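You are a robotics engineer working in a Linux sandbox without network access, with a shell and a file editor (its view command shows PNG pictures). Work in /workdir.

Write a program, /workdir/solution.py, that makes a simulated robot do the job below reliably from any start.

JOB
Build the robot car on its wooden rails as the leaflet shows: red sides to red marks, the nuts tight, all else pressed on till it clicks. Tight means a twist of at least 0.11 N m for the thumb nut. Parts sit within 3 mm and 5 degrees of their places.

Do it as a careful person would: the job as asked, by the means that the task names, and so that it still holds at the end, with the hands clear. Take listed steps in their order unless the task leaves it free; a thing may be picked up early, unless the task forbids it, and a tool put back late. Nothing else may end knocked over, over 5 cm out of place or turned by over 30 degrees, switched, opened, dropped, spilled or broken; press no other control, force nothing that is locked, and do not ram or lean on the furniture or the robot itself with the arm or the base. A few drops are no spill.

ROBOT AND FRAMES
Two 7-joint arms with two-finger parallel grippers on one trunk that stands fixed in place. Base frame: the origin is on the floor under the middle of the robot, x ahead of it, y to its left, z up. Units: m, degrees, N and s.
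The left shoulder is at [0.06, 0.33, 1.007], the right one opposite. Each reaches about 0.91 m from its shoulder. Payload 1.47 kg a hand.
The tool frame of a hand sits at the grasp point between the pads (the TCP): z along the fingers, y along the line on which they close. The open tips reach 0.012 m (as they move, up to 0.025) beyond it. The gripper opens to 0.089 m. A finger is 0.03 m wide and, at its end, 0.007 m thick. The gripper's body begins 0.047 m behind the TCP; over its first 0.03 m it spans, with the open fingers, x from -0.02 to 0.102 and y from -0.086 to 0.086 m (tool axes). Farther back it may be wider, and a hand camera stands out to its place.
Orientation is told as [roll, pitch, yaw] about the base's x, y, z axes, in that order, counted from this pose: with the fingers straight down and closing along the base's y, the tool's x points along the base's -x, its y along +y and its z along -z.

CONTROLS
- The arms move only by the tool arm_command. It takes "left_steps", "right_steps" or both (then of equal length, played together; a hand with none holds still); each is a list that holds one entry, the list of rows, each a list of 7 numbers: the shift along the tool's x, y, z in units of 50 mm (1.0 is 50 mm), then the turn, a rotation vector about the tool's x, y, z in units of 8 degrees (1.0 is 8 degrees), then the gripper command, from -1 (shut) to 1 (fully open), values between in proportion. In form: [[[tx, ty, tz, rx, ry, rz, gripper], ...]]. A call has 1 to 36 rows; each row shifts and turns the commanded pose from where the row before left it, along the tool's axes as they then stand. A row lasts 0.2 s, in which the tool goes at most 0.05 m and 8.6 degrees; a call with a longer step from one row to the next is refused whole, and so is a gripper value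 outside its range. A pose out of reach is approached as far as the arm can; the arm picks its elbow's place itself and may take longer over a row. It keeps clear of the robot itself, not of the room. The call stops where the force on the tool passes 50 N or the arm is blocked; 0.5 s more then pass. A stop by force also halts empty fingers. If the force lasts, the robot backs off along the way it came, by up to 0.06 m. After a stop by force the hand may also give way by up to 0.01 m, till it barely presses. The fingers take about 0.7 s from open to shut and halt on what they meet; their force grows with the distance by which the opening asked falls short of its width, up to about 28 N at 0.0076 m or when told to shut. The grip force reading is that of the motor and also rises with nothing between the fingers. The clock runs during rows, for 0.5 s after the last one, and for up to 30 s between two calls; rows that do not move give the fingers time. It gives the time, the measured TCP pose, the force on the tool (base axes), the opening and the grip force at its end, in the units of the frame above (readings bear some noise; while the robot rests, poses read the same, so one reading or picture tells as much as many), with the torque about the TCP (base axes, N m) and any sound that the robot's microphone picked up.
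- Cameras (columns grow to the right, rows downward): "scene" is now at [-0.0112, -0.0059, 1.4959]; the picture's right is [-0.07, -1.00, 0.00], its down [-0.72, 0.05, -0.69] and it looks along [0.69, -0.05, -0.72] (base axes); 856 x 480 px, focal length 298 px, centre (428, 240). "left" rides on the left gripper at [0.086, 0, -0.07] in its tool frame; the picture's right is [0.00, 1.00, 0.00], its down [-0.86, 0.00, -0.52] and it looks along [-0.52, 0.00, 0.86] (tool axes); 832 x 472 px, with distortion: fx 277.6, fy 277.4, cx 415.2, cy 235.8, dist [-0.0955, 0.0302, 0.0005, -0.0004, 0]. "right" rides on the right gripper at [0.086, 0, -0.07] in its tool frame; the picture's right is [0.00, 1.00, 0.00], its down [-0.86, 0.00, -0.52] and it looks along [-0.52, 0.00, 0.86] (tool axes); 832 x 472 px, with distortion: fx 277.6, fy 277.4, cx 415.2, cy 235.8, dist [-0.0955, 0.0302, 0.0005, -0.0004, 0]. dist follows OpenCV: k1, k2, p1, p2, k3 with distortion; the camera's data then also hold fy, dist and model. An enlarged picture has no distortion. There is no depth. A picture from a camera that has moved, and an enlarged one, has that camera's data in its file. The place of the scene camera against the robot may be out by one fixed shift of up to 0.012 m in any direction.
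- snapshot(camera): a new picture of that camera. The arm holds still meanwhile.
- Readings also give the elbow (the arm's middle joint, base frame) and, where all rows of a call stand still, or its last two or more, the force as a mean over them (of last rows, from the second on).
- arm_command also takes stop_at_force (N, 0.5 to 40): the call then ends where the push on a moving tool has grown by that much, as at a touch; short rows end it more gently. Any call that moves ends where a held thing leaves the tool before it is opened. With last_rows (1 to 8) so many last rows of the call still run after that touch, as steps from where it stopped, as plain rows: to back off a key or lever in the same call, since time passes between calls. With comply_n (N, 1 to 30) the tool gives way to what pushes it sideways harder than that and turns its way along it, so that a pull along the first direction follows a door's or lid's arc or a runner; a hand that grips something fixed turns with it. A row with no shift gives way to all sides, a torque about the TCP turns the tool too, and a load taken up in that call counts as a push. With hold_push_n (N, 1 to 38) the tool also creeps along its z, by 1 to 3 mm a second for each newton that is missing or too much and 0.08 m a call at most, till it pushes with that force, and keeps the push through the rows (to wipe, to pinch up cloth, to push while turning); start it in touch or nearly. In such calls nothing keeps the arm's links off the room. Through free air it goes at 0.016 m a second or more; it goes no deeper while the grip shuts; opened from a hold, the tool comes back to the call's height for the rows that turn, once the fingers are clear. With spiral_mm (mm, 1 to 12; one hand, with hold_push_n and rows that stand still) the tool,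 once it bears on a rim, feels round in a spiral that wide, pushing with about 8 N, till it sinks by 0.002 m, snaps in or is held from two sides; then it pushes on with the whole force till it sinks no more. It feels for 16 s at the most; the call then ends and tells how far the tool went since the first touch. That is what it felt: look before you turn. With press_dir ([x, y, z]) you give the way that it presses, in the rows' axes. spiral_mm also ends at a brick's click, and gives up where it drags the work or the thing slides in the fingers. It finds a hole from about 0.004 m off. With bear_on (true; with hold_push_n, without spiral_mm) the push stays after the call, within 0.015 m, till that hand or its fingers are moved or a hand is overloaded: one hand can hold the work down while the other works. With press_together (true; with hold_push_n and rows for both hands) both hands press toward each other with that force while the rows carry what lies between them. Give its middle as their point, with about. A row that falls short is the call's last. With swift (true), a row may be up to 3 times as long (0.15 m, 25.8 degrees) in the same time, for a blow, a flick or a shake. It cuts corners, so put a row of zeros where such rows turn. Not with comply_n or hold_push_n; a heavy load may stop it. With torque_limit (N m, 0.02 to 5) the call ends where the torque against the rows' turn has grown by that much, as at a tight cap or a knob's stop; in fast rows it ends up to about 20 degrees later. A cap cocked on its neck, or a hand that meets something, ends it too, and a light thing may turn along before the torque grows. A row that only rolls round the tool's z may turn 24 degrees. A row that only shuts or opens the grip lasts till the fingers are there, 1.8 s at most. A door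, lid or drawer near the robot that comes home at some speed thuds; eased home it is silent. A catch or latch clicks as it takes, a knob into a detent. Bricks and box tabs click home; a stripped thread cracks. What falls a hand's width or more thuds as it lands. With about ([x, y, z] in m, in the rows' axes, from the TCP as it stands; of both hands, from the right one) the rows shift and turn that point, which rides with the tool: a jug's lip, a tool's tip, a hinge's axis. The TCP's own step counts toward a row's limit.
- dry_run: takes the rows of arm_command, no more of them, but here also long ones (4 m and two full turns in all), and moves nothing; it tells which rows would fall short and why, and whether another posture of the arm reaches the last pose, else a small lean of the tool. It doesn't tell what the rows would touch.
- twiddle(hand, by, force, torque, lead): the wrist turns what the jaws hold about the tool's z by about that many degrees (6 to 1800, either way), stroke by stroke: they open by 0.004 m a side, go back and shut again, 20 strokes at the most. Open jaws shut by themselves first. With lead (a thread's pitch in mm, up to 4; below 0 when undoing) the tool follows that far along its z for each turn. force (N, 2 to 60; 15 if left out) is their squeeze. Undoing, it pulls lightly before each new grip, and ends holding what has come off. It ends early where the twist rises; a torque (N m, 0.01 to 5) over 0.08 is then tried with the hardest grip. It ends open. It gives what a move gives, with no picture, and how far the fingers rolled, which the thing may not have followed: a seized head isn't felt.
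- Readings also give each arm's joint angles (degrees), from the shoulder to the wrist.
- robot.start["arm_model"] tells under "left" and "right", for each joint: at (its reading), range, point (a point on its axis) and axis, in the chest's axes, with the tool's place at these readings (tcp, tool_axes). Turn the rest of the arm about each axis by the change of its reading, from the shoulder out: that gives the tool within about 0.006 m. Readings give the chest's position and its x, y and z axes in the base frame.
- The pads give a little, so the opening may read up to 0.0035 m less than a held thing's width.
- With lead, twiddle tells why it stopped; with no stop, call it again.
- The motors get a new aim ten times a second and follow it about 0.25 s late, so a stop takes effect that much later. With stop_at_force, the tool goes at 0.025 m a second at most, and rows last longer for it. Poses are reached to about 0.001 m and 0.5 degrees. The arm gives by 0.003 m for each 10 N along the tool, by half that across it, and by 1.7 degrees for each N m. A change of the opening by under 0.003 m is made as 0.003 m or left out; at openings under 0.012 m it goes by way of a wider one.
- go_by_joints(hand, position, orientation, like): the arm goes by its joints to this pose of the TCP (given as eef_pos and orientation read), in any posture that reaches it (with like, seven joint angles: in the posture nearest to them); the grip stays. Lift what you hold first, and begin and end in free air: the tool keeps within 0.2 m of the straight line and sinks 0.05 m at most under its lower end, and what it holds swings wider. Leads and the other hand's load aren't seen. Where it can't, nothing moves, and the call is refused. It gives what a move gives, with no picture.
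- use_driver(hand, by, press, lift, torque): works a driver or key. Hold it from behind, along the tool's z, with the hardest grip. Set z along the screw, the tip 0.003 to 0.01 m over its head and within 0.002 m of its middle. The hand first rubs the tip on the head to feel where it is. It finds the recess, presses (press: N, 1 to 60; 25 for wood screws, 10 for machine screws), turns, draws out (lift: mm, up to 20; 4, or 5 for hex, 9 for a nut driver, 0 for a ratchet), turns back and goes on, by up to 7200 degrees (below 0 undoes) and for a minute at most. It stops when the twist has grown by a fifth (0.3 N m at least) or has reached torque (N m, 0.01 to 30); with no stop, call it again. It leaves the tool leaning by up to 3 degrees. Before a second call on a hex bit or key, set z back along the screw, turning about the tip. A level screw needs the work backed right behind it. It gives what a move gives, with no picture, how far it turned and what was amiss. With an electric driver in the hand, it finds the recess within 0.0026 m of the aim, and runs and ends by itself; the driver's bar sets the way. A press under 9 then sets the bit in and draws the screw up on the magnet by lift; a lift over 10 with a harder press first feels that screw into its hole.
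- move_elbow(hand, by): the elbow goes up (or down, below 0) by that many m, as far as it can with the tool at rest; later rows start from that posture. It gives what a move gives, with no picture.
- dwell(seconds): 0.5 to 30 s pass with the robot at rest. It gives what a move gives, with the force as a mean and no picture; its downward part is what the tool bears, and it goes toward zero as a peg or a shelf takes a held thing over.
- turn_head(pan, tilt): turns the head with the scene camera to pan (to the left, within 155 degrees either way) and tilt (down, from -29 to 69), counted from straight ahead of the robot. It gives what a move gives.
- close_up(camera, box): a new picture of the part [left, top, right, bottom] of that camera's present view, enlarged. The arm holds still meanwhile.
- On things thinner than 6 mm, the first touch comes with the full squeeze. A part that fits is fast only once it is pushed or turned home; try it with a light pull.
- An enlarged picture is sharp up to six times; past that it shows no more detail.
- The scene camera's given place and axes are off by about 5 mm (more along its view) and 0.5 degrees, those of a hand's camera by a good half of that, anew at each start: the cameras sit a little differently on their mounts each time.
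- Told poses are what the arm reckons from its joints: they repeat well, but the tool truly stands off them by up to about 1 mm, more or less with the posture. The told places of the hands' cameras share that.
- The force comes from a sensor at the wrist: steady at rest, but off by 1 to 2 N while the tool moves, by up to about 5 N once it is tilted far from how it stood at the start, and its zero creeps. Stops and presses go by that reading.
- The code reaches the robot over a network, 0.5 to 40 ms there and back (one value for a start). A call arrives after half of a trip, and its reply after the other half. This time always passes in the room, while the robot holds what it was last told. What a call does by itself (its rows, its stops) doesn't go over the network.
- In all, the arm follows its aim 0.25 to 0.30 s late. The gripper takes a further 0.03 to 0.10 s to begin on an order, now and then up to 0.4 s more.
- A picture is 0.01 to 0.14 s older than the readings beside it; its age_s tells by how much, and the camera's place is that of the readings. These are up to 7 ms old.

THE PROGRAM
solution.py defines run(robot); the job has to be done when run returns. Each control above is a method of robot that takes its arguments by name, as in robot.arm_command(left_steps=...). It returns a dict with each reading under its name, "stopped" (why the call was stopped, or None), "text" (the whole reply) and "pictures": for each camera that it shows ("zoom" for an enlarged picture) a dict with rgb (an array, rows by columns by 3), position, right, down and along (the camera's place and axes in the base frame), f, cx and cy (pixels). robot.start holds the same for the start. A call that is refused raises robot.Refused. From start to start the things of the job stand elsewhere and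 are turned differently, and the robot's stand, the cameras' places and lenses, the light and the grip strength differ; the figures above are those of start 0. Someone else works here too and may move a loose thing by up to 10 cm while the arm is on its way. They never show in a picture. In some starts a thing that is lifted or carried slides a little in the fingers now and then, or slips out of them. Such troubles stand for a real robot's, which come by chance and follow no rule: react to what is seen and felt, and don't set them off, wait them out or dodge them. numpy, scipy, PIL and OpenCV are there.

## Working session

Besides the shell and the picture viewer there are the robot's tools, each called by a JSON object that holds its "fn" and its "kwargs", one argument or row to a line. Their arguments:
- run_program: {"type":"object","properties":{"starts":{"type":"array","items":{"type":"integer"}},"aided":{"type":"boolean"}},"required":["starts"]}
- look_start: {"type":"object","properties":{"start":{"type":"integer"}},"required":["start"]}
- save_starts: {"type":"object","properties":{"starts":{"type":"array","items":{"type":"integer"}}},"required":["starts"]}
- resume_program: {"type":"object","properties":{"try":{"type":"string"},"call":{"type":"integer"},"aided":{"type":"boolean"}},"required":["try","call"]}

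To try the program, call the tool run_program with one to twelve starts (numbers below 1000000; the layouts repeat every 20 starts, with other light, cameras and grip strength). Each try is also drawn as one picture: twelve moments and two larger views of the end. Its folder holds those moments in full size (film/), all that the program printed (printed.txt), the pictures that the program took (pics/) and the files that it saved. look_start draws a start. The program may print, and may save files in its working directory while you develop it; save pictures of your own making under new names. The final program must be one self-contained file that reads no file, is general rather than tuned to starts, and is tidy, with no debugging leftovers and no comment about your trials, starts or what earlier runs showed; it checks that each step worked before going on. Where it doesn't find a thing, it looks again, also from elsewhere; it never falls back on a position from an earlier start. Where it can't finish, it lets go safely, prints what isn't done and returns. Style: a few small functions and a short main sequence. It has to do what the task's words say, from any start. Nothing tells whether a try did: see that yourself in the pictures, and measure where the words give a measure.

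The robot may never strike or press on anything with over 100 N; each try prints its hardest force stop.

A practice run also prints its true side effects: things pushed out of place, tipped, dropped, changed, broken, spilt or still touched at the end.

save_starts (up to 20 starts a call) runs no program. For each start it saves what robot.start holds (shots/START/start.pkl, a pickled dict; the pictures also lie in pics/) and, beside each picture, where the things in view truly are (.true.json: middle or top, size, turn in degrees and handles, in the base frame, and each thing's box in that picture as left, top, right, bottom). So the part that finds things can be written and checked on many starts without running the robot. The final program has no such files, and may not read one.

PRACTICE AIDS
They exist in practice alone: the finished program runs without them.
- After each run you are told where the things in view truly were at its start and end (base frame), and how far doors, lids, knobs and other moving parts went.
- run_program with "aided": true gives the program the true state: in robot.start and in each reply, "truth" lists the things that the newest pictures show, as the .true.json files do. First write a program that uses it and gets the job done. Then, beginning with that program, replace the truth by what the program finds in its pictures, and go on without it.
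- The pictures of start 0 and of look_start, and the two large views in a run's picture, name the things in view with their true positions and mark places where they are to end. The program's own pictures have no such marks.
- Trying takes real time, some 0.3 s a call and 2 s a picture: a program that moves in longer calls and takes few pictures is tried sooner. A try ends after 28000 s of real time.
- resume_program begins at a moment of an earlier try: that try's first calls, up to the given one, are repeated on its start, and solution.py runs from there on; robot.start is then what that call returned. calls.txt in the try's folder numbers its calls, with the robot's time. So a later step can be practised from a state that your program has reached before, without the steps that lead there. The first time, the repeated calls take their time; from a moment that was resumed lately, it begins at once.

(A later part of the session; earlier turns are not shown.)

```bash
cd /workdir; cat src/plan.py src/dev.py
```

```text
# ---------------------------------------------------------------- choosing how to take a part

GAPE = 6  # by how much the fingers stand wider than the part
DROP = 8  # from this high at most, a part is let go over the mat
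Move = collections.namedtuple('Move', 'cost hand pose grasp width goal')  # takes a part from pose to goal


def footholds(flat, out, cell):
    """Where the finger tips may stand over a part that is given as cells, each with how far its two
    faces stand out: for a small, a middling and a large patch of touch, no deeper than is needed."""
    for x in np.arange(flat[:, 0].min() - 11, flat[:, 0].max() + 12, 2 * cell):
        across, depths = abs(flat[:, 0] - x), np.arange(flat[:, 1].min(), flat[:, 1].min() + 62, cell)
        near, ahead = across < 17.5, flat[across < 17.5, 1] - depths[:, None]
        faces = np.where(ahead < 1.5, out[:, None, near], -99).max(axis=2, initial=-99)
        touch = (across[near] < 14) & (ahead < -2) & (ahead > -36) & (out[:, None, near] > faces[..., None] - 0.7).all(axis=0)
        area, width = touch.sum(axis=1) * cell ** 2, faces.sum(axis=0)
        grade = np.digitize(area, (10, 30, 70, 160, 330))
        for k in np.flatnonzero((np.diff(grade, prepend=0) > 0) & (width > 4.5) & (width < 80)):
            tips = x, (faces[0, k] - faces[1, k]) / 2, depths[k]
            yield tips, width[k], area[k], flat[near][touch[k]].mean(axis=0)


@functools.cache
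def pinches(kind):
    """Ways to pinch the part from all round: the tool's poses in its frame, the widths, and how poor each hold is."""
    radius, cell = np.linalg.norm(kind.size) / 2, max(1.2, kind.size.max() / 60)
    span = np.arange(-radius, radius, cell)
    grid, holds = np.array([(x, 0, z) for x in span for z in span]), []
    for frame in shift(*kind.centre) @ np.array([turn(), turn(z=90), turn(x=90)]):
        out = np.array([5000 - first_hit([(kind.solids, np.eye(4))], eye, unit(place(frame, grid) - eye))[0]
                        for eye in place(frame, [(0, 5000, 0), (0, -5000, 0)])])
        hit = np.isfinite(out).all(axis=0)
        for hand in frame @ spins(1, 48):
            flat, weight = (place(inv(hand), points)[..., ::2] for points in (place(frame, grid[hit]), kind.weight))
            for tips, width, area, touch in footholds(flat, out[:, hit], cell):
                pose = hand @ shift(*tips - UP * tip_reach(width))
                cost = 0.8 * np.exp(-area / 40) + np.linalg.norm(touch - weight) / 60
                holds += [(pose, width, cost), (pose * [-1, -1, 1, 1], width, cost)]
    return [np.array(values) for values in zip(*holds)]


def hand_boxes(width):
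    """The room that the hand takes to grip this width: middles and half sizes in the tool frame."""
    tip, half = tip_reach(width), (width + GAPE) / 2
    boxes = [(-13.5, 13.5, half + 7, -20, tip), (-15.8, 15.8, half + 7, -20, tip - 2.3),
             (-8, 8, half + 14, -20, tip - 11.5), (-18, 18, half + 28, -47, tip - 33),
             (-28, 28, 86, -82, -47), (-56, 40, 50, -290, -82), (0, 108, 22, -100, -60)]
    x0, x1, y, z0, z1 = np.moveaxis([np.broadcast_arrays(*row, tip)[:5] for row in boxes], 0, -1)
    return np.stack([x0 + x1, 0 * y, z0 + z1], -1) / 2, np.stack([x1 - x0, 2 * y, z1 - z0], -1) / 2


def hand_lowest(poses, widths):
    middles, halves = hand_boxes(widths)
    up = poses[..., None, 2, :3]
    return (middles * up - halves * abs(up)).sum(axis=-1).min(axis=-1) + poses[..., 2, 3]


def hand_gaps(pose, width, points):
    """How far each point stays outside the hand."""
    middles, halves = hand_boxes(width)
    return (abs(place(inv(pose), points).T.copy() - middles[..., None]) - halves[..., None]).max(axis=1).min(axis=0)


def strain(hand, poses, widths, floor, play=0):
    """How awkward these poses are for the hand; infinite where it can't be there.

    With play, the floor may halt it that much short of a pose.
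    """
    turned, wrist = angle(poses, leaning(25)), poses[:, 1, 3] - 247 * poses[:, 1, 2]
    some = np.flatnonzero((turned < 115) & (poses[:, 2, 2] < -0.1) & (abs(poses[:, 2, 1]) < 0.7)
                          & (abs(wrist) < 420) & (hand.side * wrist > -150))
    costs, poses = np.full(len(poses), np.inf), poses[some]
    x, y, z = np.einsum('nij,ni->jn', poses[:, :3, :3], hand.shoulder - 70 * UP - poses[:, :3, 3])
    stretch = np.hypot(np.hypot(x, y) - 76, z + 247)
    short = np.maximum(floor + 0.8 - hand_lowest(poses, np.broadcast_to(widths, costs.shape)[some]), 0)
    costs[some] = np.where((stretch < 643) & (short <= play),
                           0.6 * (turned[some] / 110) ** 2 + np.maximum(stretch - 600, 0) / 300 + short / 5, np.inf)
    return costs


def shell(solids):
    """Points on the top and the sides of some solids, as if they reached down to the mat."""
    eye, grid = 5000 * UP, np.dstack([*np.mgrid[-100:101:2.5, -90:91:2.5], np.zeros((81, 73))])
    tops = np.fmax(5000 - first_hit([(solids, np.eye(4))], eye, unit(grid.reshape(-1, 3) - eye))[0], -RAILS)
    tops = tops.reshape(grid.shape[:2])
    feet = np.maximum(cv2.erode(tops, np.ones((3, 3))) - 1, 2 - RAILS)
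    return np.vstack([(grid + (tops - drop)[..., None] * UP)[tops - drop > feet] for drop in range(0, 170, 5)])


def clutter(views, known, car):
    """Points on the table round the mat, and those over the mat through which no picture shows a free line
    of sight, unless most pictures show a known thing there."""
    ground = place(car, [(x, y, -RAILS) for x in range(-200, 160, 4) for y in range(-440, 441, 4)])
    bare = np.any([view.shows(ground) & (view.at(cv2.erode(view.masks['mat'], np.ones((7, 7))), view.pixels(ground)) > 0)
                   for view in views], axis=0)
    rim = ConvexHull(ground[bare, :2]).equations
    on_mat = (ground[:, :2] @ rim[:, :2].T + rim[:, 2]).max(axis=1) < 1
    covers = [cv2.dilate(view.cover(known + view.hand), np.ones((3, 3)), iterations=int(view.f / 250)) for view in views]
    points = [ground[~on_mat] - 4 * UP]
    for height in 5, 14, 23, 33, 47, 61:
        level, votes = ground[on_mat] + height * UP, 0
        for view, cover in zip(views, covers):
            free = view.masks['mat'] | view.masks['wood'] * (height > 10) | ~view.masks['black'] & (height > 40)
            pixels = view.pixels(level)
            votes += view.shows(level) * np.select([view.at(cover, pixels) > 0, view.at(free, pixels) > 0], [-0.6, -9], 1)
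        points.append(level[votes > 0])
    return np.vstack(points)


def cheapest(moves):
    return sorted(moves, key=lambda move: move.cost)


class Planner:
    """Chooses a hand and a hold for a loose part: one that sets it on the car if there is any,
    else one that puts it down on the mat in a better way."""

    def __init__(self, kind, pose, seat, mat, car_points, clutter_points, failed):
        self.kind, self.pose, self.seat, self.mat, self.failed = kind, pose, seat, mat, failed
        self.points, self.hard = np.vstack([car_points, clutter_points]), len(car_points)
        self.tree, self.middle = cKDTree(self.points), car_points[:, 1].mean()
        self.unusual = np.inf if kind.laid_out is kind else 2  # only what needs a stand is set in with any pinch

    def crowding(self, pose, width):
        """How much is in the hand's way; infinite where it would meet the car."""
        near = np.array(self.tree.query_ball_point(place(pose, [0, 0, -60]), 135), int)
        gaps = hand_gaps(pose, width, self.points[near])
        if (gaps[near < self.hard] < 0.7).any():
            return np.inf
        return 0.25 * np.sqrt(np.clip(1 - gaps / 4, 0, 1).sum()) + 0.04 * np.sum(gaps < -2)

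    def hindrance(self, pose, width):
        """The crowding of a hold, and more if one like it has failed before."""
        return self.crowding(pose, width) + 1.5 * sum(
            np.linalg.norm(twist(inv(old) @ pose) * [1, 1, 1, 0.4, 0.4, 0.4]) < 10 for old in self.failed)

    def places(self, hand):
        """Poses for the part on roomy spots of the mat, and what it costs to put it there."""
        def cost(spot):
            tools = np.array([shift(*spot + 35 * UP) @ leaning(lean) for lean in (-25, 0, 65)])
            room = self.tree.query(spot + 5 * UP)[0] - self.kind.size.max() / 2
            return (np.sum(np.minimum([self.crowding(tool, 50) for tool in tools], 4) / 8)
                    + np.minimum(strain(hand, tools, 50, self.mat - 20), 1).sum() / 2 + max(25 - room, 0) / 10
                    + np.linalg.norm(spot - self.pose[:3, 3]) / 1500 + np.linalg.norm(spot - self.seat[:3, 3]) / 1000)

        spots = [np.array([x, self.middle + hand.side * y, self.mat]) for x in range(500, 800, 20) for y in range(0, 380, 20)]
        spots = sorted(spots, key=cost)[:4:3]
        turns = (spins(2, 12)[:, None] @ self.kind.lies @ shift(*-self.kind.centre)).reshape(-1, 4, 4)
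        poses = [shift(*spot - UP * self.kind.lowest(pose)) @ pose for spot in spots for pose in turns]
        return poses, 1.2 + np.repeat([cost(spot) for spot in spots], len(turns))

    def prospects(self, hand, impatience):
        """The places, each with the cost of the whole way to the seat, if need be by way of further places."""
        kind, (places, prices) = self.kind, self.places(hand)
        grasps, widths, costs = pinches(kind)
        uses = sum(hand_lowest(lie @ grasps, widths) > kind.lowest(lie) + 0.8 - drop for lie in kind.lies for drop in (0, DROP))
        odds = (4.0 ** uses - 1) * np.where(strain(hand, self.seat @ grasps, widths, self.mat) < np.inf, 4, 1)
        picks = DICE.choice(len(odds), min(np.count_nonzero(odds), 2500), replace=False, p=odds / odds.sum())
        usual = (kind.alike[:, None] @ kind.grasps).reshape(-1, 4, 4)
        grasps = np.vstack([grasps[picks], usual])
        widths, costs = np.r_[widths[picks], [kind.width] * len(usual)], np.r_[costs[picks], [0] * len(usual)]
        ends = strain(hand, self.seat @ grasps, widths, self.mat)
        ends[:len(picks)] += self.unusual
        for k in np.flatnonzero(ends[:len(picks)] < np.inf):
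            ends[k] += self.crowding(self.seat @ grasps[k], widths[k])
        takes, puts = (np.array([strain(hand, pose @ grasps, widths, self.mat, play) for pose in places]) for play in (0, DROP))
        totals = np.full(len(places), np.inf)
        for _ in range(4):
            onward = costs + np.minimum(ends, (puts + totals[:, None]).min(axis=0))
            totals = prices + (takes + onward).min(axis=1)
        same = [angle(spins(2)[:, None] @ pose @ kind.alike, self.pose).min() < 20 for pose in places]
        return [(pose, total) for pose, total in zip(places, totals + impatience * np.array(same)) if total < np.inf and (
            angle(pose @ kind.alike, self.pose).min() > 20 or kind.apart(pose, self.pose) > 50)]

    def moves(self, hand, holds, goals, usual=False):
        """The best moves that take the part with one of these holds to one of these goals."""
        picks = DICE.permutation(len(holds[0]) * len(self.kind.alike))[:80000]
        poses = self.pose @ self.kind.alike[picks // len(holds[0])]
        grasps, widths, costs = (values[picks % len(holds[0])] for values in holds)
        costs += strain(hand, poses @ grasps, widths, self.mat) + max(0, hand.side * (self.middle - self.pose[1, 3])) / 400
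        poses, grasps, widths, costs = (values[costs < np.inf][:5000] for values in (poses, grasps, widths, costs))
        table = np.array([price + costs + strain(hand, goal @ grasps, widths, self.mat, DROP) for goal, price in goals])
        hindrance, moves, worst = functools.cache(lambda k: self.hindrance(poses[k] @ grasps[k], widths[k])), [], np.inf
        for j, k in np.argwhere(table < np.inf)[np.argsort(table[table < np.inf])]:
            if table[j, k] > worst:
                break
            cost, goal = table[j, k] + hindrance(k), goals[j][0]
            if cost < worst and not usual:
                cost += self.crowding(goal @ grasps[k], widths[k])
            if cost < worst:
                moves = cheapest(moves + [Move(cost, hand, poses[k], grasps[k], widths[k], goal)])[:30]
                worst = moves[-1].cost if len(moves) == 30 else np.inf
        return moves

    def refuge(self, move):
        """Where to leave the part if the move fails: where it lay, unless that was not on the mat."""
        rests = self.kind.laid_out.lowest(self.pose), self.kind.lowest(self.pose)
        if move.goal is not self.seat or min(abs(rests - np.array([self.kind.rest, 0]) - self.mat)) < 2:
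            return move.pose
        places, prices = self.places(move.hand)
        return places[np.argmin(prices + strain(move.hand, places @ move.grasp, move.width, self.mat, DROP))]

    def choices(self, hands, impatience):
        """Some good moves, the best first. One that only shifts the part costs so much more as the impatience."""
        kind, count = self.kind, len(self.kind.grasps)
        usual = kind.grasps, np.full(count, float(kind.width)), 0.15 * np.arange(count)
        moves = [move for hand in hands for move in self.moves(hand, usual, [(self.seat, 0)], True)]
        yield from cheapest(move for move in moves if move.cost < 1.6)[:12]
        for hand in hands:
            moves += self.moves(hand, pinches(kind), [*self.prospects(hand, impatience), (self.seat, self.unusual)])
        yield from cheapest(moves)[::3]
import time, pickle, resource
from PIL import Image
np.set_printoptions(precision=2, suppress=True, linewidth=200)
class DEV:
    n = 0; last = None; clock = 0; quiet = False; t0 = time.time(); lines = []
    @staticmethod
    def log(*a):
        with open('log.txt', 'a') as f: print(f'[{DEV.clock:.0f}]', *[np.round(x, 2) if isinstance(x, float) else x for x in a], file=f)
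    @staticmethod
    def reply(hand, r, options):
        DEV.clock = r['clock']
        extra = {k: v for k, v in r.items() if not k.startswith(('left_', 'right_', 'chest', 'head', 'text', 'pict', 'clock', 'stopped', 'truth', 'arm_model')) and 'joints allow' not in k and 'so far' not in k}
        if ('hold_push_n' in options or 'torque_limit' in options or extra or r['stopped']) and not DEV.quiet:
            DEV.log('   ', hand.name[0], {k: v for k, v in options.items() if k not in ('press_dir', 'about')}, hand.pose[:3, 3], 'F', hand.read('wrist_force'), 'T', hand.read('wrist_torque'), 'gap', hand.gap, (r['stopped'] or '')[8:75], extra)
    @staticmethod
    def view(hand, view):
        DEV.n += 1; view.n = DEV.n; view.marks = view.rgb.copy()
        pickle.dump(dict(jpg=cv2.imencode('.png', view.rgb)[1], f=view.f, centre=view.centre, told=view.told, pose=view.pose, gap=getattr(hand, 'gap', 0), hand=getattr(hand, 'name', 'scene')), open(f'v{view.n:03d}.pkl', 'wb'))
    @staticmethod
    def fitted(view, points, offsets):
        if not hasattr(view, 'marks'): return
        for (u, v), o in zip(view.pixels(points), offsets):
            cv2.circle(view.marks, (int(round(u)), int(round(v))), 1, (255, 0, 255) if abs(o) < .35 else (0, 255, 0), -1)
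        if hasattr(view, 'n'): Image.fromarray(view.marks).save(f'v{view.n:03d}.jpg', quality=88)
    @staticmethod
    def tool(p):
        lean = np.degrees(np.arctan2(p[2, 0], -p[2, 2])); yaw = np.degrees(np.arctan2(p[0, 1], -p[1, 1]))
        return f'({p[0, 3]:.0f},{p[1, 3]:.0f},{p[2, 3]:.0f} lean {lean:.0f} yaw {yaw:.0f} roll {np.degrees(np.arcsin(p[2, 1])):.0f})'
    @staticmethod
    def lie(p):
        k = abs(p[2, :3]).argmax(); a = (k + 1) % 3 if k != 2 else 0; a = 2 if k != 2 else 0
        return f'up {"+" if p[2, k] > 0 else "-"}{"xyz"[k]} tilt {np.degrees(np.arccos(min(1, abs(p[2, k])))):.0f} {"xyz"[a]}@{np.degrees(np.arctan2(p[1, a], p[0, a])):.0f}'
    @staticmethod
    def move(kind, m, seat):
        DEV.log('  plan', m.hand.name, m.cost, 'w', m.width, 'at', DEV.tool(m.pose @ m.grasp), 'to', 'seat' if m.goal is seat else (place(m.goal, kind.centre)[:2], DEV.lie(m.goal)), DEV.tool(m.goal @ m.grasp))
    @staticmethod
    def drawn(view, shape, pose):
        for u, w in view.pixels(outlines(view.pose[:3, 3], np.linalg.norm(shape.size) / 80, shape.solids, pose)[0]): cv2.circle(view.marks, (int(u), int(w)), 1, (255, 0, 255), -1)
        Image.fromarray(view.marks).save(f'v{view.n:03d}.jpg', quality=88)
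    attempts = 99; count = 0; carry = None; skip_screw = False; press = {}; calls = 0; first = 0; last_step = 99; state = None; hook = None
    @staticmethod
    def save(job, k):
        st = dict(call=DEV.calls, car=job.car.tolist(), mat=float(job.mat), hands={s: dict(correction=h.correction.tolist(), opening=h.opening, bias=h.bias.tolist(), aim=h.aim.tolist(), lens={a: h.lens[a] for a in ('f', 'cx', 'cy', 'dist')}, model=h.model) for s, h in zip(SIDES, job.hands)}, extra=getattr(job, 'dev_extra', None))
        pickle.dump(st, open(f'state{k}.pkl', 'wb'))
        DEV.log(f'=== {k} call {DEV.calls} wall {time.time() - DEV.t0:.0f} cpu {time.process_time():.0f} MB {resource.getrusage(0).ru_maxrss // 1024}')
class Counting:
    def __init__(self, robot):
        self.robot, self.Refused, self.start = robot, robot.Refused, dict(robot.start)
    def __getattr__(self, name):
        def call(**kw):
            DEV.calls += 1
            return getattr(self.robot, name)(**kw)
        return call
def run(robot):
    robot = Counting(robot)
    st = DEV.state
    if st:
        DEV.calls = st['call']
        robot.start['pictures'] = {n: dict(st['hands'][s]['lens'], rgb=np.zeros((472, 832, 3))) for s, n in ((1, 'left'), (-1, 'right'))}
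        robot.start['arm_model'] = {n: st['hands'][s]['model'] for s, n in ((1, 'left'), (-1, 'right'))}
        if 'left_eef_pos' not in robot.start: robot.start.update({k: v for k, v in robot.dwell(seconds=0.5).items() if k != 'pictures'})
    job = Job(robot)
    if st:
        job.car = np.array(st['car']); job.mat = st.get('mat', job.car[2, 3] - RAILS)
        for s, h in zip(SIDES, job.hands):
            h.correction, h.opening, h.bias = np.array(st['hands'][s]['correction']), st['hands'][s]['opening'], np.array(st['hands'][s]['bias'])
            h.aim = np.array(st['hands'][s].get('aim', h.pose))
        for kind, seat in STEPS[:DEV.first]: job.add(kind, seat)
    else:
        job.get_ready()
    if DEV.hook: return DEV.hook(job)
    lost = set()
    for k, (kind, seat) in enumerate(STEPS):
        if DEV.first <= k:
            DEV.save(job, k); DEV.step = k
            if k > DEV.last_step: break
            if (11 in lost and k > 11) or (k > 17 and k - 18 in lost): continue
            try:
                job.do(kind, seat)
            except (Trouble, GiveUp) as t:
                print('FAILED', k, kind.name, t); DEV.log('FAILED', k, kind.name, t); lost.add(k)
                if not DEV.carry: break
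                job.recover()
    DEV.save(job, 20)
    job.stand_clear()
```

```bash
cd /workdir; sed -n 1,260p src/job.py
```

```text
# ---------------------------------------------------------------- the job

CLEAR = 97  # this high over the mat, one passes over everything but the antenna on the car
CIRCLE = np.array([(np.cos(a), np.sin(a)) for a in np.arange(10) * np.pi / 4] + [(0, 0)] * 2)
VIEWPOINTS = (0, 0), (40, -80), (-30, 60)
TIGHT = 0.125  # N m
DECK_SEAT = shift(17, 0, 36)
STEPS = ([(LEFT_MOTOR, shift(49.6, 35, 0)), (RIGHT_MOTOR, shift(49.6, -35, 0))]
         + [(STRAP, shift(39.1, 35 * s, 1)) for s in SIDES]
         + [(PACK, shift(-17, 0, 2)), (DRIVER, shift(-52, 0, 3.3)), (LIGHTS, shift(-84.2, 0, 2))]
         + [(SPACER, shift(x, y, 0)) for x, y in STUDS] + [(DECK, DECK_SEAT)]
         + [(NUT, shift(x, y, 39)) for x, y in STUDS]
         + [(RECEIVER, DECK_SEAT @ shift(-12, 0, 5)), (ANTENNA, DECK_SEAT @ shift(48, 0, 14))]
         + [(LEFT_WHEEL, shift(57.1, 68.5, 11.2)), (RIGHT_WHEEL, shift(57.1, -68.5, 11.2))])


class Job:
    def __init__(self, robot):
        readings = dict(robot.start)
        self.hands = [Hand(robot, name, readings) for name in ('left', 'right')]
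        self.car, self.mat = None, None  # the chassis' pose and the mat's height
        self.frame = list(CHASSIS)  # the solids by which the car is measured
        self.built = []  # the other solids on it
        self.shell = shell(self.frame)
        self.views = []  # the latest lookouts over the mat
        self.first_views = {}  # those from before the present kind of part was handled

    @property
    def whole(self):
        return self.frame + self.built, self.car

    def other(self, hand):
        return self.hands[hand is self.hands[0]]

    def add(self, kind, seat):
        (self.frame if kind is DECK else self.built).extend(solid.moved(seat) for solid in kind.solids)
        self.shell = shell(self.frame + self.built)

    # ---- getting about

    def safe_height(self, hand, poses):
        """A height at which the hand and its load clear everything at these poses."""
        poses = np.array([at_height(pose, 0) for pose in poses])
        low = hand_lowest(poses, hand.gap).min()
        height = self.mat + CLEAR - (min(low, hand.part.lowest(poses @ hand.held).min()) if hand.part else low)
        tall = place(self.car, self.shell[self.shell[:, 2] > CLEAR - RAILS - 3])
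        while any((hand_gaps(lifted(pose, height), max(hand.gap, hand.opening), tall) < 6).any() for pose in poses):
            height += 8
        return height

    def travel(self, hand, pose, **options):
        """Go to a pose by way of a safe height."""
        height = self.safe_height(hand, [hand.aim, *hand.way([pose], 25, 15)])
        hand.go(*[at_height(end, max(height, end[2, 3])) for end in (hand.aim, pose)], pose, **options)

    def park(self, hand, aside=(0, 0)):
        """Go to the lookout over this hand's side of the mat."""
        x, y, z = self.car[:3, 3] if self.car is not None else (700, 0, 790)
        pose = shift(x - 135 + aside[0], np.clip(y + (230 + aside[1]) * hand.side, -370, 370), z + 255) @ leaning(22)
        if np.linalg.norm(twist(inv(pose) @ hand.aim)) > 10:
            (self.travel(hand, pose, settle=1) if self.car is not None else hand.go(pose, settle=1))
        with contextlib.suppress(Trouble):
            hand.unwind()

    def survey(self, aside=(0, 0)):
        for hand in self.hands:
            self.park(hand, aside)
        self.views = [hand.look(hand.aim[:3, 3] + [122, -60 * hand.side, -290], 200) for hand in self.hands if not hand.part]
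        for view in self.views:
            view.car = self.car

    def get_ready(self):
        for hand in self.hands:
            hand.go(shift(470, -100 + 260 * hand.side, 1050) @ leaning(0, 180))
        for hand in self.hands:
            hand.turn_round()
            self.park(hand)
            hand.calibrate()
            hand.grip(OPEN)
        self.find_car()
        hand = self.hands[1]
        self.travel(hand, self.car @ shift(-50, 0, 110) @ leaning(25), settle=2)
        view = hand.look(self.car[:3, 3], 100)
        car, found = self.fit_car(view, self.car, [2, 2, 3, 0.05, 0.05, 0.5])
        DEV.log('car', view.n, twist(car), found)  # dev
        if found > 0.55:
            self.car, self.mat = level(car), car[2, 3] - RAILS

    # ---- finding things

    def fit_car(self, view, car, slack, others=(), axes=np.eye(4)):
        car = level(car if self.mat is None else at_height(car, self.mat + RAILS))
        return fit(view, self.frame, car, slack, [*view.hand, (self.built, car), *others], car @ axes, 50)

    def find_car(self):
        shape, first = Shape(self.frame + self.built), self.car is None
        for aside in VIEWPOINTS:
            self.survey(aside)
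            rays = [rays for view in self.views for rays in patches(view, 'orange', 200, [])]
            if rays:
                floors = (650, 900) if first else [shape.lowest(self.car)] * 2
                turns = chance_turns(3000, [np.eye(4)])
                score, car = shape.hunt(self.views, np.vstack(rays), turns[angle(turns, turn()) < 60], floors, [20, 20, 20, 0, 0, 8])
                car, found = max((self.fit_car(view, car, [2, 2, 2 if first else 0.3, 0.05, 0.05, 1])
                                  for view in self.views), key=lambda pair: pair[1])
                DEV.log('car', self.views[0].n, score, twist(car), found)  # dev
                if score > 0.25 and found > 0.55:
                    self.car, self.mat = level(car), car[2, 3] - RAILS if first else self.mat
                    return
        raise Trouble('the car is not to be seen')

    def is_loose(self, kind, pose):
        core = place(inv(self.car) @ pose, kind.solids[0].middle)
        return not any(solid.holds(core) for solid in [UNDERNEATH, *self.built])

    def candidates(self, kind, expected, fallen, anywhere):
        """What the lookouts show that may be such a part, the likeliest first. Unless it may lie
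        anyhow anywhere, it lies as laid out or else where the lookouts have changed."""
        def doubt(find):
            away, turned = kind.apart(find.pose, expected), angle(find.pose @ kind.alike, expected).min()
            return min(away / (400 if fallen else 3000), 0.3) + turned / 1500 - find.score

        least, finds = max(40, np.prod(np.sort(kind.size)[:2]) / 6), []
        self.first_views = {kind: self.first_views.get(kind, self.views)}
        for view, earlier in zip(self.views, self.first_views[kind]):
            table = view.cover([([TABLE], self.car)])
            for rays in patches(view, kind.colour, least, [self.whole], table if anywhere else table & changes(view, earlier)):
                find = guess([view], kind, rays, self.mat, ANY_HEIGHT)
                finds.append(find._replace(score=find.score + (0.25 if fallen else -0.15)))
            if not anywhere:
                finds += [guess([view], kind, rays, self.mat, None) for rays in patches(view, kind.colour, least, [self.whole], table)]
        finds = sorted((find for find in finds if find.likeness > 0.4 * kind.par and self.is_loose(kind, find.pose)), key=doubt)
        middles = np.array([place(find.pose, kind.centre)[:2] for find in finds])
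        finds = [find for k, find in enumerate(finds) if (np.linalg.norm(middles[:k] - middles[k], axis=1) > 12).all()]
        DEV.log('find', kind.name, self.views[0].n, len(finds), 'any' * anywhere, *[f'{f.score:.2f}{place(f.pose, kind.centre).round()}' for f in finds[:4]])  # dev
        return finds[:4]

    def viewpoints(self, hand, kind, pose):
        """Two poses over a part from which the car hides it least."""
        middle, corners, options = place(pose, kind.centre), place(pose, DICE.choice(kind.hull, 40)), []
        for back, aside in (70, 40), (30, -40), (30, 40), (70, -40), (60, 95), (60, -95), (0, 0), (130, 0):
            stands = [shift(middle[0] - back - 3 * more, np.clip(middle[1] + aside * hand.side, -400, 400), 0)
                      @ leaning(26 + more) for more in (0, 8, 16, 24)]
            stands = np.array([lifted(stand, self.safe_height(hand, [stand]) + 15) for stand in stands])
            stand = stands[np.argmax(strain(hand, lifted(stands, -70), OPEN, 0) < np.inf)]
            eye = place(stand, MOUNT[:3, 3])
            hidden = first_hit([self.whole], eye, unit(corners - eye))[0] < np.linalg.norm(corners - eye, axis=1) - 5
            options.append((hidden.mean() + 0.03 * len(options), stand))
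        return [stand for _, stand in sorted(options, key=lambda option: option[0])[:2]]

    def pictures(self, kind, pose):
        """Two pictures from over a part."""
        middle, views = place(pose, kind.centre), []
        hand = self.hands[int(middle[1] < self.car[1, 3])]
        self.park(self.other(hand))
        hand.opening = OPEN
        for stand in self.viewpoints(hand, kind, pose):
            self.travel(hand, stand, settle=2)
            views.append(hand.look(middle, kind.size.max() / 2 + 30))
        return views

    def inspect(self, kind, find):
        views = self.pictures(kind, find.pose)
        find = identify(views, kind, find, self.mat)
        DEV.log(' inspect', views[0].n, DEV.guess, place(find.pose, kind.centre), DEV.lie(find.pose), find.likeness); [DEV.drawn(v, find.shape, find.pose) for v in views]  # dev
        return find._replace(pose=lifted(find.pose, max(0, self.mat - find.shape.lowest(find.pose))))

    def find_in_place(self, kind, seat):
        """The part, if it has fallen into its place; a nut stays on the start of the thread."""
        views = self.pictures(kind, self.car @ seat)
        poses = [self.seen_in_place(view, kind, seat, 6 * (kind is NUT)) for view in views]
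        if all(pose is not None for pose in poses):
            return Find(1, 1, poses[-1], kind, views)

    def find(self, kind, expected, fallen):
        """Look for a loose part of this kind, from ever new viewpoints and asking ever less."""
        for aside, share in zip(2 * VIEWPOINTS, (0.76, 0.7, 0.64, 0.64, 0.64, 0.6)):
            self.survey(aside)
            for anywhere in (False, True)[:1 + any(aside)]:
                for find in self.candidates(kind, expected, fallen, anywhere):
                    with contextlib.suppress(Trouble):
                        find = self.inspect(kind, find)
                        bonus = 0.13 * fallen * np.exp(-(kind.apart(find.pose, expected) / 45) ** 2)
                        if find.likeness > (share - bonus) * kind.par and self.is_loose(kind, find.pose):
                            return find
        raise GiveUp(f'no {kind.name} is to be seen')

    # ---- handling

    def pick(self, kind, shape, move):
        _, hand, pose, grasp, width, _ = move
        across = (pose @ grasp)[:3, 1]
        up = unit(UP - across * across[2])
        hand.opening = min(width + GAPE, OPEN)
        self.travel(hand, shift(*30 * up) @ pose @ grasp, stride=30, settle=2)
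        middle = place(pose, kind.centre)
        view = hand.look(middle, kind.size.max() / 2 + 14)
        others = [*view.hand, self.whole]
        if len(visible_edges(view, shape.solids, pose, others)[0]) > 20:
            pose, found = fit(view, shape.solids, pose, [1.2, 1.2, 0.5, 0.1, 0.1, 1], others, shift(*middle))
            DEV.log('  look', view.n, place(pose, kind.centre) - middle, found)  # dev
            if found < 0.45:
                raise Trouble(f'the {kind.name} has moved')
        goal = pose @ grasp
        hand.move(shift(*25 * up) @ goal, goal, stride=5, settle=1, stop_at_force=6)
        if np.linalg.norm((hand.aim - goal)[:3, 3]) > 3:
            raise Trouble(f'something is in the way to the {kind.name}')
        hand.grip(max(0, width - 12))
        DEV.log('  gripped', hand.gap, width, hand.read('grip_force'), hand.read('wrist_force'), (hand.pose - goal)[:3, 3])  # dev
        if abs(hand.gap - width) > 3.5:
            raise Trouble(f'the {kind.name} is not in the fingers')
        hand.part, hand.held = kind, inv(hand.aim) @ pose

    def lift(self, hand):
        if hand.move(lifted(hand.aim, 16), stride=5, stop_at_force=12)['stopped']:
            self.let_go(hand, UP)
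            raise Trouble('the part is stuck')

    def put_down(self, hand, pose):
        """Lower the held part to this pose, or till it touches, and leave it there."""
        self.travel(hand, lifted(pose, 14) @ inv(hand.held), stride=25, settle=2)
        self.sight_part(hand, hand.look(place(hand.aim @ hand.held, hand.part.centre), hand.part.size.max() / 2 + 14))
        goal = pose @ inv(hand.held)
        hand.move(lifted(goal, 8), lifted(goal, -2), stride=2, settle=1, stop_at_force=2.5)
        DEV.log('  down', (hand.pose - goal)[:3, 3], hand.read('wrist_force'))  # dev
        self.let_go(hand, UP)

    def sight_part(self, hand, view, slack=2):
        """Measure how the part sits in the fingers."""
        kind, pads = hand.part, view.tool @ shift(z=tip_reach(hand.gap) - 5)
        if not hand.holding:
            raise Trouble(f'the {kind.name} is gone from the fingers')
        pose, found = None, -1
        for slack in np.array([0.7, 0.25, 0.7, 0.3, 1.5, 0.4]) * slack, (4, 1, 4, 1, 9, 1.5), (4, 1.5, 4, 5, 9, 5):
            if found < 0.82:
                again = fit(view, kind.solids, view.tool @ hand.held, slack, [*view.hand, self.whole], pads)
                DEV.log('  slid', view.n, twist(inv(pads) @ again[0] @ inv(view.tool @ hand.held) @ pads), again[1])  # dev
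                pose, found = again if again[1] > found + 0.08 else (pose, found)
        if found > 0.62:
            hand.held = inv(view.tool) @ pose
        return found > 0.62

    def sight(self, hand, seat, slack, aside=(0, 0)):
        """Measure the held part and the car in one picture; tells whether the car was seen."""
        kind = hand.part
        ends = place(hand.aim @ hand.held, kind.centre), place(self.car @ seat, kind.centre)
        view = hand.look(np.mean(ends, axis=0), max(30, kind.size[0] / 2) + 10 + np.linalg.norm(aside) / 2)
        if not self.sight_part(hand, view, slack):
            raise Trouble(f'the {kind.name} does not sit in the fingers as it should')
        pose = view.tool @ hand.held
        car, found = self.fit_car(view, self.car, [slack, slack, 0.7, 0.1, 0.1, 0.3], [(kind.solids, pose)], seat)
        DEV.log('  sight', view.n, 'car', twist(car), found, DEV.count, 'off', twist(inv(car @ seat) @ pose))  # dev
        if found > 0.55:
            self.car = car
        return found > 0.55

    def goal(self, hand, seat, short=0.0, aside=(0, 0)):
        """The hand's pose that holds the part so far short of its seat."""
```

```bash
cd /workdir; sed -n 261,500p src/job.py
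```

```text
        back = hand.part.back
        return self.car @ seat @ shift(*back * short + aside @ np.eye(3)[abs(back) < 0.5]) @ inv(hand.held)

    def short(self, hand, seat):
        """How far the held part stands from its seat."""
        DEV.log('  short', twist(inv(self.car @ seat) @ hand.pose @ hand.held)[:3])  # dev
        return twist(inv(self.car @ seat) @ hand.pose @ hand.held)[:3] @ hand.part.back

    def line_up(self, hand, seat):
        """Bring the held part just before its first touch with the car."""
        kind = hand.part
        for aside in kind.peek + np.array([(0, 0), (-35, -35), (-35, 70)]):
            near = self.goal(hand, seat, kind.depth + 3, aside)
            rise = max(self.safe_height(hand, [near]) - near[2, 3], 8)
            if DEV.carry: DEV.carry(self, hand, lifted(near, rise), near)  # dev
            self.travel(hand, lifted(near, rise), stride=25, settle=2)
            if self.sight(hand, seat, 2, aside):
                near = self.goal(hand, seat, kind.depth + 3)
                hand.go(lifted(near, rise), near, stride=10, settle=2)
                return any(kind.peek) or self.sight(hand, seat, 1)
            self.find_car()
        raise Trouble(f'the place of the {kind.name} is not to be seen')

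    def draw_back(self, hand, seat):
        hand.move(self.goal(hand, seat, hand.part.depth + 4), stride=3, settle=2, stop_at_force=15)

    def enter(self, hand, seat):
        """Start the part in its place. Where it lands on the rim, circle under a light push."""
        kind, way = hand.part, -self.car[:3, :3] @ hand.part.back
        hand.go(self.goal(hand, seat, kind.depth + 2), stride=3)
        hand.move(self.goal(hand, seat, kind.started - 1.6), stride=0.8, settle=1, stop_at_force=2.5)
        for radius in 0.6, 1.2, 1.8, 2.4, None:
            short = self.short(hand, seat)
            if short < kind.started:
                return True
            if radius:
                hand.press(way, 8 if kind.clicks else 3.5, [self.goal(hand, seat, short, radius * aside) for aside in CIRCLE])
        self.draw_back(hand, seat)
        return False

    def press_home(self, hand, seat):
        kind, forces = hand.part, [14, 22, 28, 35]
        if not kind.back[2]:
            forces.pop()
            with contextlib.suppress(Trouble):
                self.hold_down(self.other(hand))
        hand.move(self.goal(hand, seat, -1), stride=1, stop_at_force=4)
        while forces and not hand.clicks and self.short(hand, seat) > -5:
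            hand.press(-self.car[:3, :3] @ kind.back, forces.pop(0))
        self.short(hand, seat)  # dev
        if not hand.clicks:
            self.draw_back(hand, seat)
            raise Trouble(f'the {kind.name} does not click')

    def lower(self, hand, seat):
        for _ in range(3):
            left = self.short(hand, seat)
            if left > 3:
                hand.move(lifted(hand.aim, 2 - left), stride=4, stop_at_force=6)
        hand.move(lifted(hand.aim, -3.5), stride=1, stop_at_force=4)

    def stroke(self, hand, arc, calls, opening=0):
        """Swing back with open fingers, grip the nut and turn it along the arc; gives the twist after each call."""
        hand.grip(NUT.width + 8)
        hand.play(hand.way(arc[::-4], swing=17) + [arc[0]] * 2, swift=True)
        hand.aim = hand.pose
        hand.play([arc[0]] * 2, [hand.opening, opening])
        hand.opening = opening
        if abs(hand.gap - max(NUT.width, opening)) > 2.5:
            raise Trouble('the thumb nut is not between the fingers')
        twists = []
        for rows in calls:
            hand.play(rows)
            twists.append(hand.read('wrist_torque')[2])
        DEV.log('  stroke', np.array(twists), hand.read('wrist_force'), hand.gap, (hand.pose - hand.aim)[:3, 3])  # dev
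        return np.array(twists)

    def tightness(self, hand, arc):
        """The twist that the nut resists: read in short steps, less what the same steps read with open fingers."""
        calls = [[pose] for pose in arc[1:]]
        twists = self.stroke(hand, arc, calls) - self.stroke(hand, arc, calls, NUT.width + 8)
        DEV.log('  tightness', twists, np.sort(twists)[-5:].mean())  # dev
        return np.sort(twists)[-5:].mean()

    def screw(self, hand, seat):
        """Run a nut down in strokes about its stud till it is tight. Some slow ones, in which the pads slip, make sure."""
        stud = self.car @ seat @ shift(z=0.3)
        ahead = np.degrees(np.arctan2(*(stud[:3, 3] - hand.shoulder)[1::-1])) - heading(stud)
        hand.part = None
        for half, grasp in itertools.product(range(64, 15, -8), NUT.grasps[:2]):
            arc = [stud @ turn(z=ahead - yaw) @ grasp for yaw in range(-half, half + 1, 4)]
            if hand.reaches(arc[::4]):
                break
        arc, twists = arc[2:-2], []
        DEV.log('  screw', ahead, half, DEV.tool(arc[len(arc) // 2]))  # dev
        hand.grip(NUT.width + 8)
        hand.go(arc[len(arc) // 2])
        for turns in np.arange(0, 9, len(arc) / 90):
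            twists.extend(self.stroke(hand, arc, [arc[2::2]]))
            if (twists[-1] - np.median(twists) > 0.05 or turns > 7) and self.tightness(hand, arc) > TIGHT:
                break
        else:
            print('A thumb nut does not get as tight as it should.')
        for _ in range(3):
            self.stroke(hand, arc, [arc[1:]])

    def hold_down(self, hand):
        """Bear on the deck with the finger tips, so that a push from the side doesn't shift the car."""
        pose = self.car @ shift(5, 34 * hand.side, 41) @ turn(x=-10 * hand.side) @ sideways(hand.side) @ shift(z=-tip_reach(0))
        hand.grip(0)
        self.travel(hand, lifted(pose, 12))
        hand.move(lifted(pose, -3), stride=2, stop_at_force=4)
        inward = unit((hand.shoulder - pose[:3, 3]) * [1, 1, 0])  # pushing straight down, the arm would skid outward
        for force in 5, 10:
            hand.press(0.25 * inward - UP, force, bear_on=True)

    def let_go(self, hand, back):
        """Ease the push, open, and draw back the way that the part came."""
        hand.part = None
        hand.move(shift(*back * np.clip(hand.read('wrist_force') @ back / 5, 0, 4)) @ hand.aim)
        hand.grip(hand.gap + 7)
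        clear = shift(*15 * back) @ hand.aim
        hand.move(clear, lifted(clear, 35), stride=12, settle=2)

    def sits(self, kind, pose, seat, short=0.0):
        """Whether the part is in its place, or at most so far short of it."""
        off = inv(self.car @ seat) @ pose @ kind.alike
        miss = off[:, :3, 3] - np.clip(off[:, :3, 3] @ kind.back, 0, short)[:, None] * kind.back
        return ((np.linalg.norm(miss, axis=1) < 2.7) & (angle(off, turn()) < (4 if len(off) < 3 else 8.5))).any()

    def seen_in_place(self, view, kind, seat, short=0.0):
        """The part's pose, if the picture shows it in its place or at most so far short of it."""
        car, seen = self.fit_car(view, self.car, [1, 1, 0.7, 0.1, 0.1, 0.3], [(kind.solids, self.car @ seat)], seat)
        self.car = car if seen > 0.55 else self.car
        pose, found = fit(view, kind.solids, lifted(self.car @ seat, short / 2), [0.7, 0.7, 1.5 + short / 6, 1, 1, 1],
                          [*view.hand, self.whole])
        DEV.log('  check', view.n, twist(inv(self.car @ seat) @ pose), found, 'car', twist(car), seen)  # dev
        if found > 0.55 and self.sits(kind, pose, seat, short):
            return pose

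    def check(self, hand, kind, seat):
        view = hand.look(place(self.car @ seat, kind.centre), max(45, kind.size[0] / 2 + 10))
        if self.seen_in_place(view, kind, seat) is None:
            raise Trouble(f'the {kind.name} does not sit in its place')

    def fit_on(self, hand, seat):
        kind, hand.clicks = hand.part, 0
        entered = self.sits(kind, hand.aim @ hand.held, seat, kind.started)
        for _ in range(3):
            if not entered:
                self.lift(hand)
                self.line_up(hand, seat)
                entered = self.enter(hand, seat)
        if not entered:
            raise Trouble(f'the {kind.name} does not go in')
        (self.press_home if kind.clicks else self.lower)(hand, seat)
        if DEV.skip_screw and kind is NUT: return self.let_go(hand, UP)  # dev
        if kind is NUT:
            self.screw(hand, seat)
        self.let_go(hand, self.car[:3, :3] @ kind.back)
        if not kind.clicks:
            self.check(hand, kind, seat)

    def clear_up(self, hand):
        """After a mishap, put back what the hand still holds, and let go."""
        if hand.part and hand.holding:
            with contextlib.suppress(Trouble):
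                self.put_down(hand, hand.refuge)
        if hand.part or hand.holding:
            self.let_go(hand, UP)

    def recover(self):
        """Empty the hands, and look where the car is now."""
        for _ in range(3):
            with contextlib.suppress(Trouble):
                for hand in self.hands:
                    self.clear_up(hand)
                return self.find_car()
        raise GiveUp('the car is not to be seen')

    def plan(self, kind, find, seat, failed, attempt):
        """The best move for this part that an arm can make, and whether it leads to the seat."""
        points = clutter(self.views + find.views, [self.whole, (find.shape.solids, find.pose)], self.car)
        planner = Planner(kind, find.pose, self.car @ seat, self.mat, place(self.car, self.shell), points, failed)
        for move in planner.choices(self.hands, 0.7 * attempt):
            hand, start, end = move.hand, move.pose @ move.grasp, move.goal @ move.grasp
            DEV.move(kind, move, planner.seat)  # dev
            self.park(self.other(hand))
            if hand.reaches(hand.way([lifted(start, 70), start, lifted(start, 70), lifted(end, 60), end], 150, 30)):
                hand.refuge = planner.refuge(move)
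                return move, move.goal is planner.seat
        raise Trouble(f'there is no way to take the {kind.name}')

    def do(self, kind, seat):
        """Fetch a part and fit it, however it lies and whatever befalls it on the way."""
        expected, fallen, failed = self.car @ shift(y=150 * np.sign(seat[1, 3])) @ seat, False, []
        for attempt in range(16):
            if attempt >= DEV.attempts: break  # dev
            try:
                nearby = fallen and not kind.clicks and kind.apart(expected, self.car @ seat) < 30
                find = nearby and self.find_in_place(kind, seat) or self.find(kind, expected, fallen)
                if not kind.clicks and kind is not NUT and self.sits(kind, find.pose, seat):
                    return self.add(kind, seat)
                move, direct = self.plan(kind, find, seat, failed, attempt)
                failed.append(move.pose @ move.grasp)
                self.pick(kind, find.shape, move)
                failed.pop()
                fallen = True
                if direct:
                    expected = move.goal
                    self.fit_on(move.hand, seat)
                    return self.add(kind, seat)
                self.lift(move.hand)
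                self.put_down(move.hand, move.goal)
                expected = move.goal
            except Trouble as trouble:
                DEV.log('TROUBLE', kind.name, trouble)  # dev
                for hand in self.hands:
                    if hand.part:
                        expected = hand.refuge if hand.holding else hand.pose @ hand.held
                self.recover()
        raise GiveUp(f'the {kind.name} could not be fitted in many attempts')

    def stand_clear(self):
        for hand in self.hands:
            with contextlib.suppress(Trouble):
                self.clear_up(hand)
                self.park(hand)


def run(robot):
    job, steps = Job(robot), list(STEPS)
    try:
        job.get_ready()
        while steps:
            job.do(*steps[0])
            del steps[0]
    except (Trouble, GiveUp) as trouble:
        print(f'Stopped: {trouble}. Not fitted: {", ".join(kind.name for kind, _ in steps)}.')
    job.stand_clear()
```

```bash
cd /workdir; cp -r src dev/src_045; cat dev/ed.py; cat /tmp/t3.py; echo ------; cat /tmp/t4.py; echo -----; cat dev/mix.py; cat dev/loadv.py
```

```text
def sub(path, old, new):
    path='/workdir/src/'+path+'.py'; s=open(path).read()
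    assert s.count(old)==1, (path, old, s.count(old))
    open(path,'w').write(s.replace(old,new))
def between(path, first, nxt, new):
    path='/workdir/src/'+path+'.py'; s=open(path).read()
    assert s.count(first)==1,(path,first,s.count(first))
    a=s.index(first); b=s.index(nxt,a+1) if nxt else len(s)
    open(path,'w').write(s[:a]+new+s[b:])
import sys,types; sys.path.insert(0,'/workdir/dev'); sys.path.insert(0,'/workdir')
import solution as S
from solution import *
from loadv import load
run='/workdir/runs/045_start76'; st=pickle.load(open(run+'/state18.pkl','rb')); mat=st['mat']; print(mat)
V=lambda n: load(f'{run}/v{n:03d}.pkl',S)
kind=LEFT_WHEEL; out=[]
for ns in (216,217),(271,272):
    views=[V(n) for n in ns]
    for floors in (-1.5,1.5),(-8,1.5):
        eye=views[0].pose[:3,3]; rays=np.array([(eye,np.array([888,22,779])+m) for m in DICE.normal(0,3,(200,3))])
        l,p=kind.hunt(views,rays,chance_turns(1500,kind.lies),mat+np.array(floors),[7,7,2,0,0,20])
        print(ns,floors,round(l,2),place(p,kind.centre),DEV.lie(p),[round(float(kind.likeness(v,p[None],.74)[0]),2) for v in views])
    for v in views:
        im=v.rgb.copy()
        for u,w in v.pixels(outlines(v.pose[:3,3],1,kind.solids,p)[0]): cv2.circle(im,(int(u),int(w)),1,(255,0,255),-1)
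        out.append(np.hstack([im,np.dstack([v.masks['black']*255,v.masks['yellow']*255,v.masks['spokes']*0])]))
Image.fromarray(np.vstack(out[:3])).resize((1248,1062)).save('/tmp/a.png')
------
import sys,types; sys.path.insert(0,'/workdir/dev'); sys.path.insert(0,'/workdir')
import solution as S
from solution import *
from loadv import load
from t_graph import hands
run='/workdir/runs/045_start76'; st=pickle.load(open(run+'/state18.pkl','rb')); mat=st['mat']
V=lambda n: load(f'{run}/v{n:03d}.pkl',S)
kind=LEFT_WHEEL
for ns in (216,217),(223,224),(271,272),(277,278):
    views=[V(n) for n in ns]
    eye=views[0].pose[:3,3]; rays=np.array([(eye,np.array([888,22,775])+m) for m in DICE.normal(0,3,(200,3))])
    l,p=kind.hunt(views,rays,chance_turns(1500,kind.lies),mat+np.array([-18,1.5]),[7,7,3,0,0,20]); print(ns,round(l,2),kind.lowest(p)-mat, kind.lowest(p))
run='/workdir/runs/045_start73'; st=pickle.load(open(run+'/state7.pkl','rb'))
job=Job.__new__(Job); job.car=np.array(st['car']); job.mat=st['mat']; job.frame=list(CHASSIS); job.built=[]
for k,s in STEPS[:7]: job.add(k,s)
first=[V(95),V(96)]; job.views=[V(104),V(105)]
for v in first+job.views: v.car=job.car
kind=SPACER; least=max(40, np.prod(np.sort(kind.size)[:2]) / 6); true=np.array([793,-38,789]); ims=[]
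for view,earlier in zip(job.views,first):
    ch=changes(view,earlier); print('true px',view.pixels(true))
    for rays in patches(view,kind.colour,least,[job.whole],view.cover([([TABLE],job.car)])&ch):
        px=view.pixels(rays[:,1]).mean(axis=0); f=guess([view],kind,rays,job.mat,ANY_HEIGHT); print('  ',px.round(),len(rays),round(f.score,2),place(f.pose,kind.centre).round(),DEV.lie(f.pose))
    u,w=view.pixels(true).astype(int); sl=np.s_[max(0,w-60):max(0,w-60)+120,u-80:u+80]
    same=view.cover([([s for s in job.whole[0] if s.colour=='white'],job.car)])
    ims.append(np.hstack([view.rgb[sl],np.dstack([view.masks['white']*255,ch*120,same*255])[sl]]))
Image.fromarray(np.vstack(ims)).resize((960,720)).save('/tmp/a.png')
views=[V(102),V(103)]
f=identify(views,kind,Find(0,0,shift(*true-kind.centre),kind,views[:1]),job.mat); print(f.likeness,place(f.pose,kind.centre),DEV.lie(f.pose))
pts=clutter(job.views+views,[job.whole,(f.shape.solids,f.pose)],job.car)
P=Planner(kind,f.pose,job.car@STEPS[7][1],job.mat,place(job.car,job.shell),pts,[])
for m in list(P.choices(hands,0))[:4]: print(m.hand.name,round(m.cost,2),round(m.width),DEV.tool(m.pose@m.grasp),DEV.tool(m.goal@m.grasp))
-----
# usage: mix.py MODE MODE ... ; MODE = full | skip | drop:python-list ; each launched program takes the next mode
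import sys,subprocess,shutil,os
shutil.rmtree('/tmp/modes',ignore_errors=True); os.makedirs('/tmp/modes'); os.chmod('/tmp/modes',0o777)
s=f'''
def take_mode():
    import os
    for n, mode in enumerate({sys.argv[1:]!r}):
        try: os.close(os.open(f'/tmp/modes/{{n}}', os.O_CREAT | os.O_EXCL))
        except FileExistsError: continue
        except OSError: return {sys.argv[1:]!r}[os.getpid() % {len(sys.argv)-1}]
        return mode
    return 'skip'
plain_run = run
def run(robot):
    mode = take_mode(); DEV.log('MODE', mode); print(mode)
    DEV.skip_screw = mode != 'full'
    if mode.startswith('drop'): DEV.drop_steps = eval(mode[5:])
    else: DEV.carry = None; DEV.attempts = 99
    if mode.startswith('flip'):
        LIGHTS.grasps = LIGHTS.grasps[2:]
        STRAP.grasps = np.array(tips_at(8, 18.5, 25)[2:]) @ shift(-15) @ turn(y=float(mode[4:])) @ shift(15) @ shift(z=-tip_reach(31))
    plain_run(robot)
'''
open('/tmp/x_mix.py','w').write(s)
subprocess.run(['python3','dev/go.py','99','dev/x_drop.py','/tmp/x_mix.py'])
import pickle, cv2, numpy as np, sys
sys.path.insert(0,'/workdir')
def load(path, S):
    d=pickle.load(open(path,'rb'))
    t=d['told']
    pic=dict(rgb=cv2.imdecode(d['jpg'],1),f=d['f'],cx=d['centre'][0]+.5,cy=d['centre'][1]+.5,position=t[:3,3]/1000,right=t[:3,0],down=t[:3,1],along=t[:3,2])
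    v=S.View(pic,np.linalg.inv(t)@d['pose'])
    v.tool=v.told@np.linalg.inv(S.MOUNT); v.gap=d['gap']; v.side=d['hand']; v.marks=v.rgb.copy(); v.hand=[(S.fingers(v.gap)+S.linkage(v.gap),v.tool)]
    return v
```

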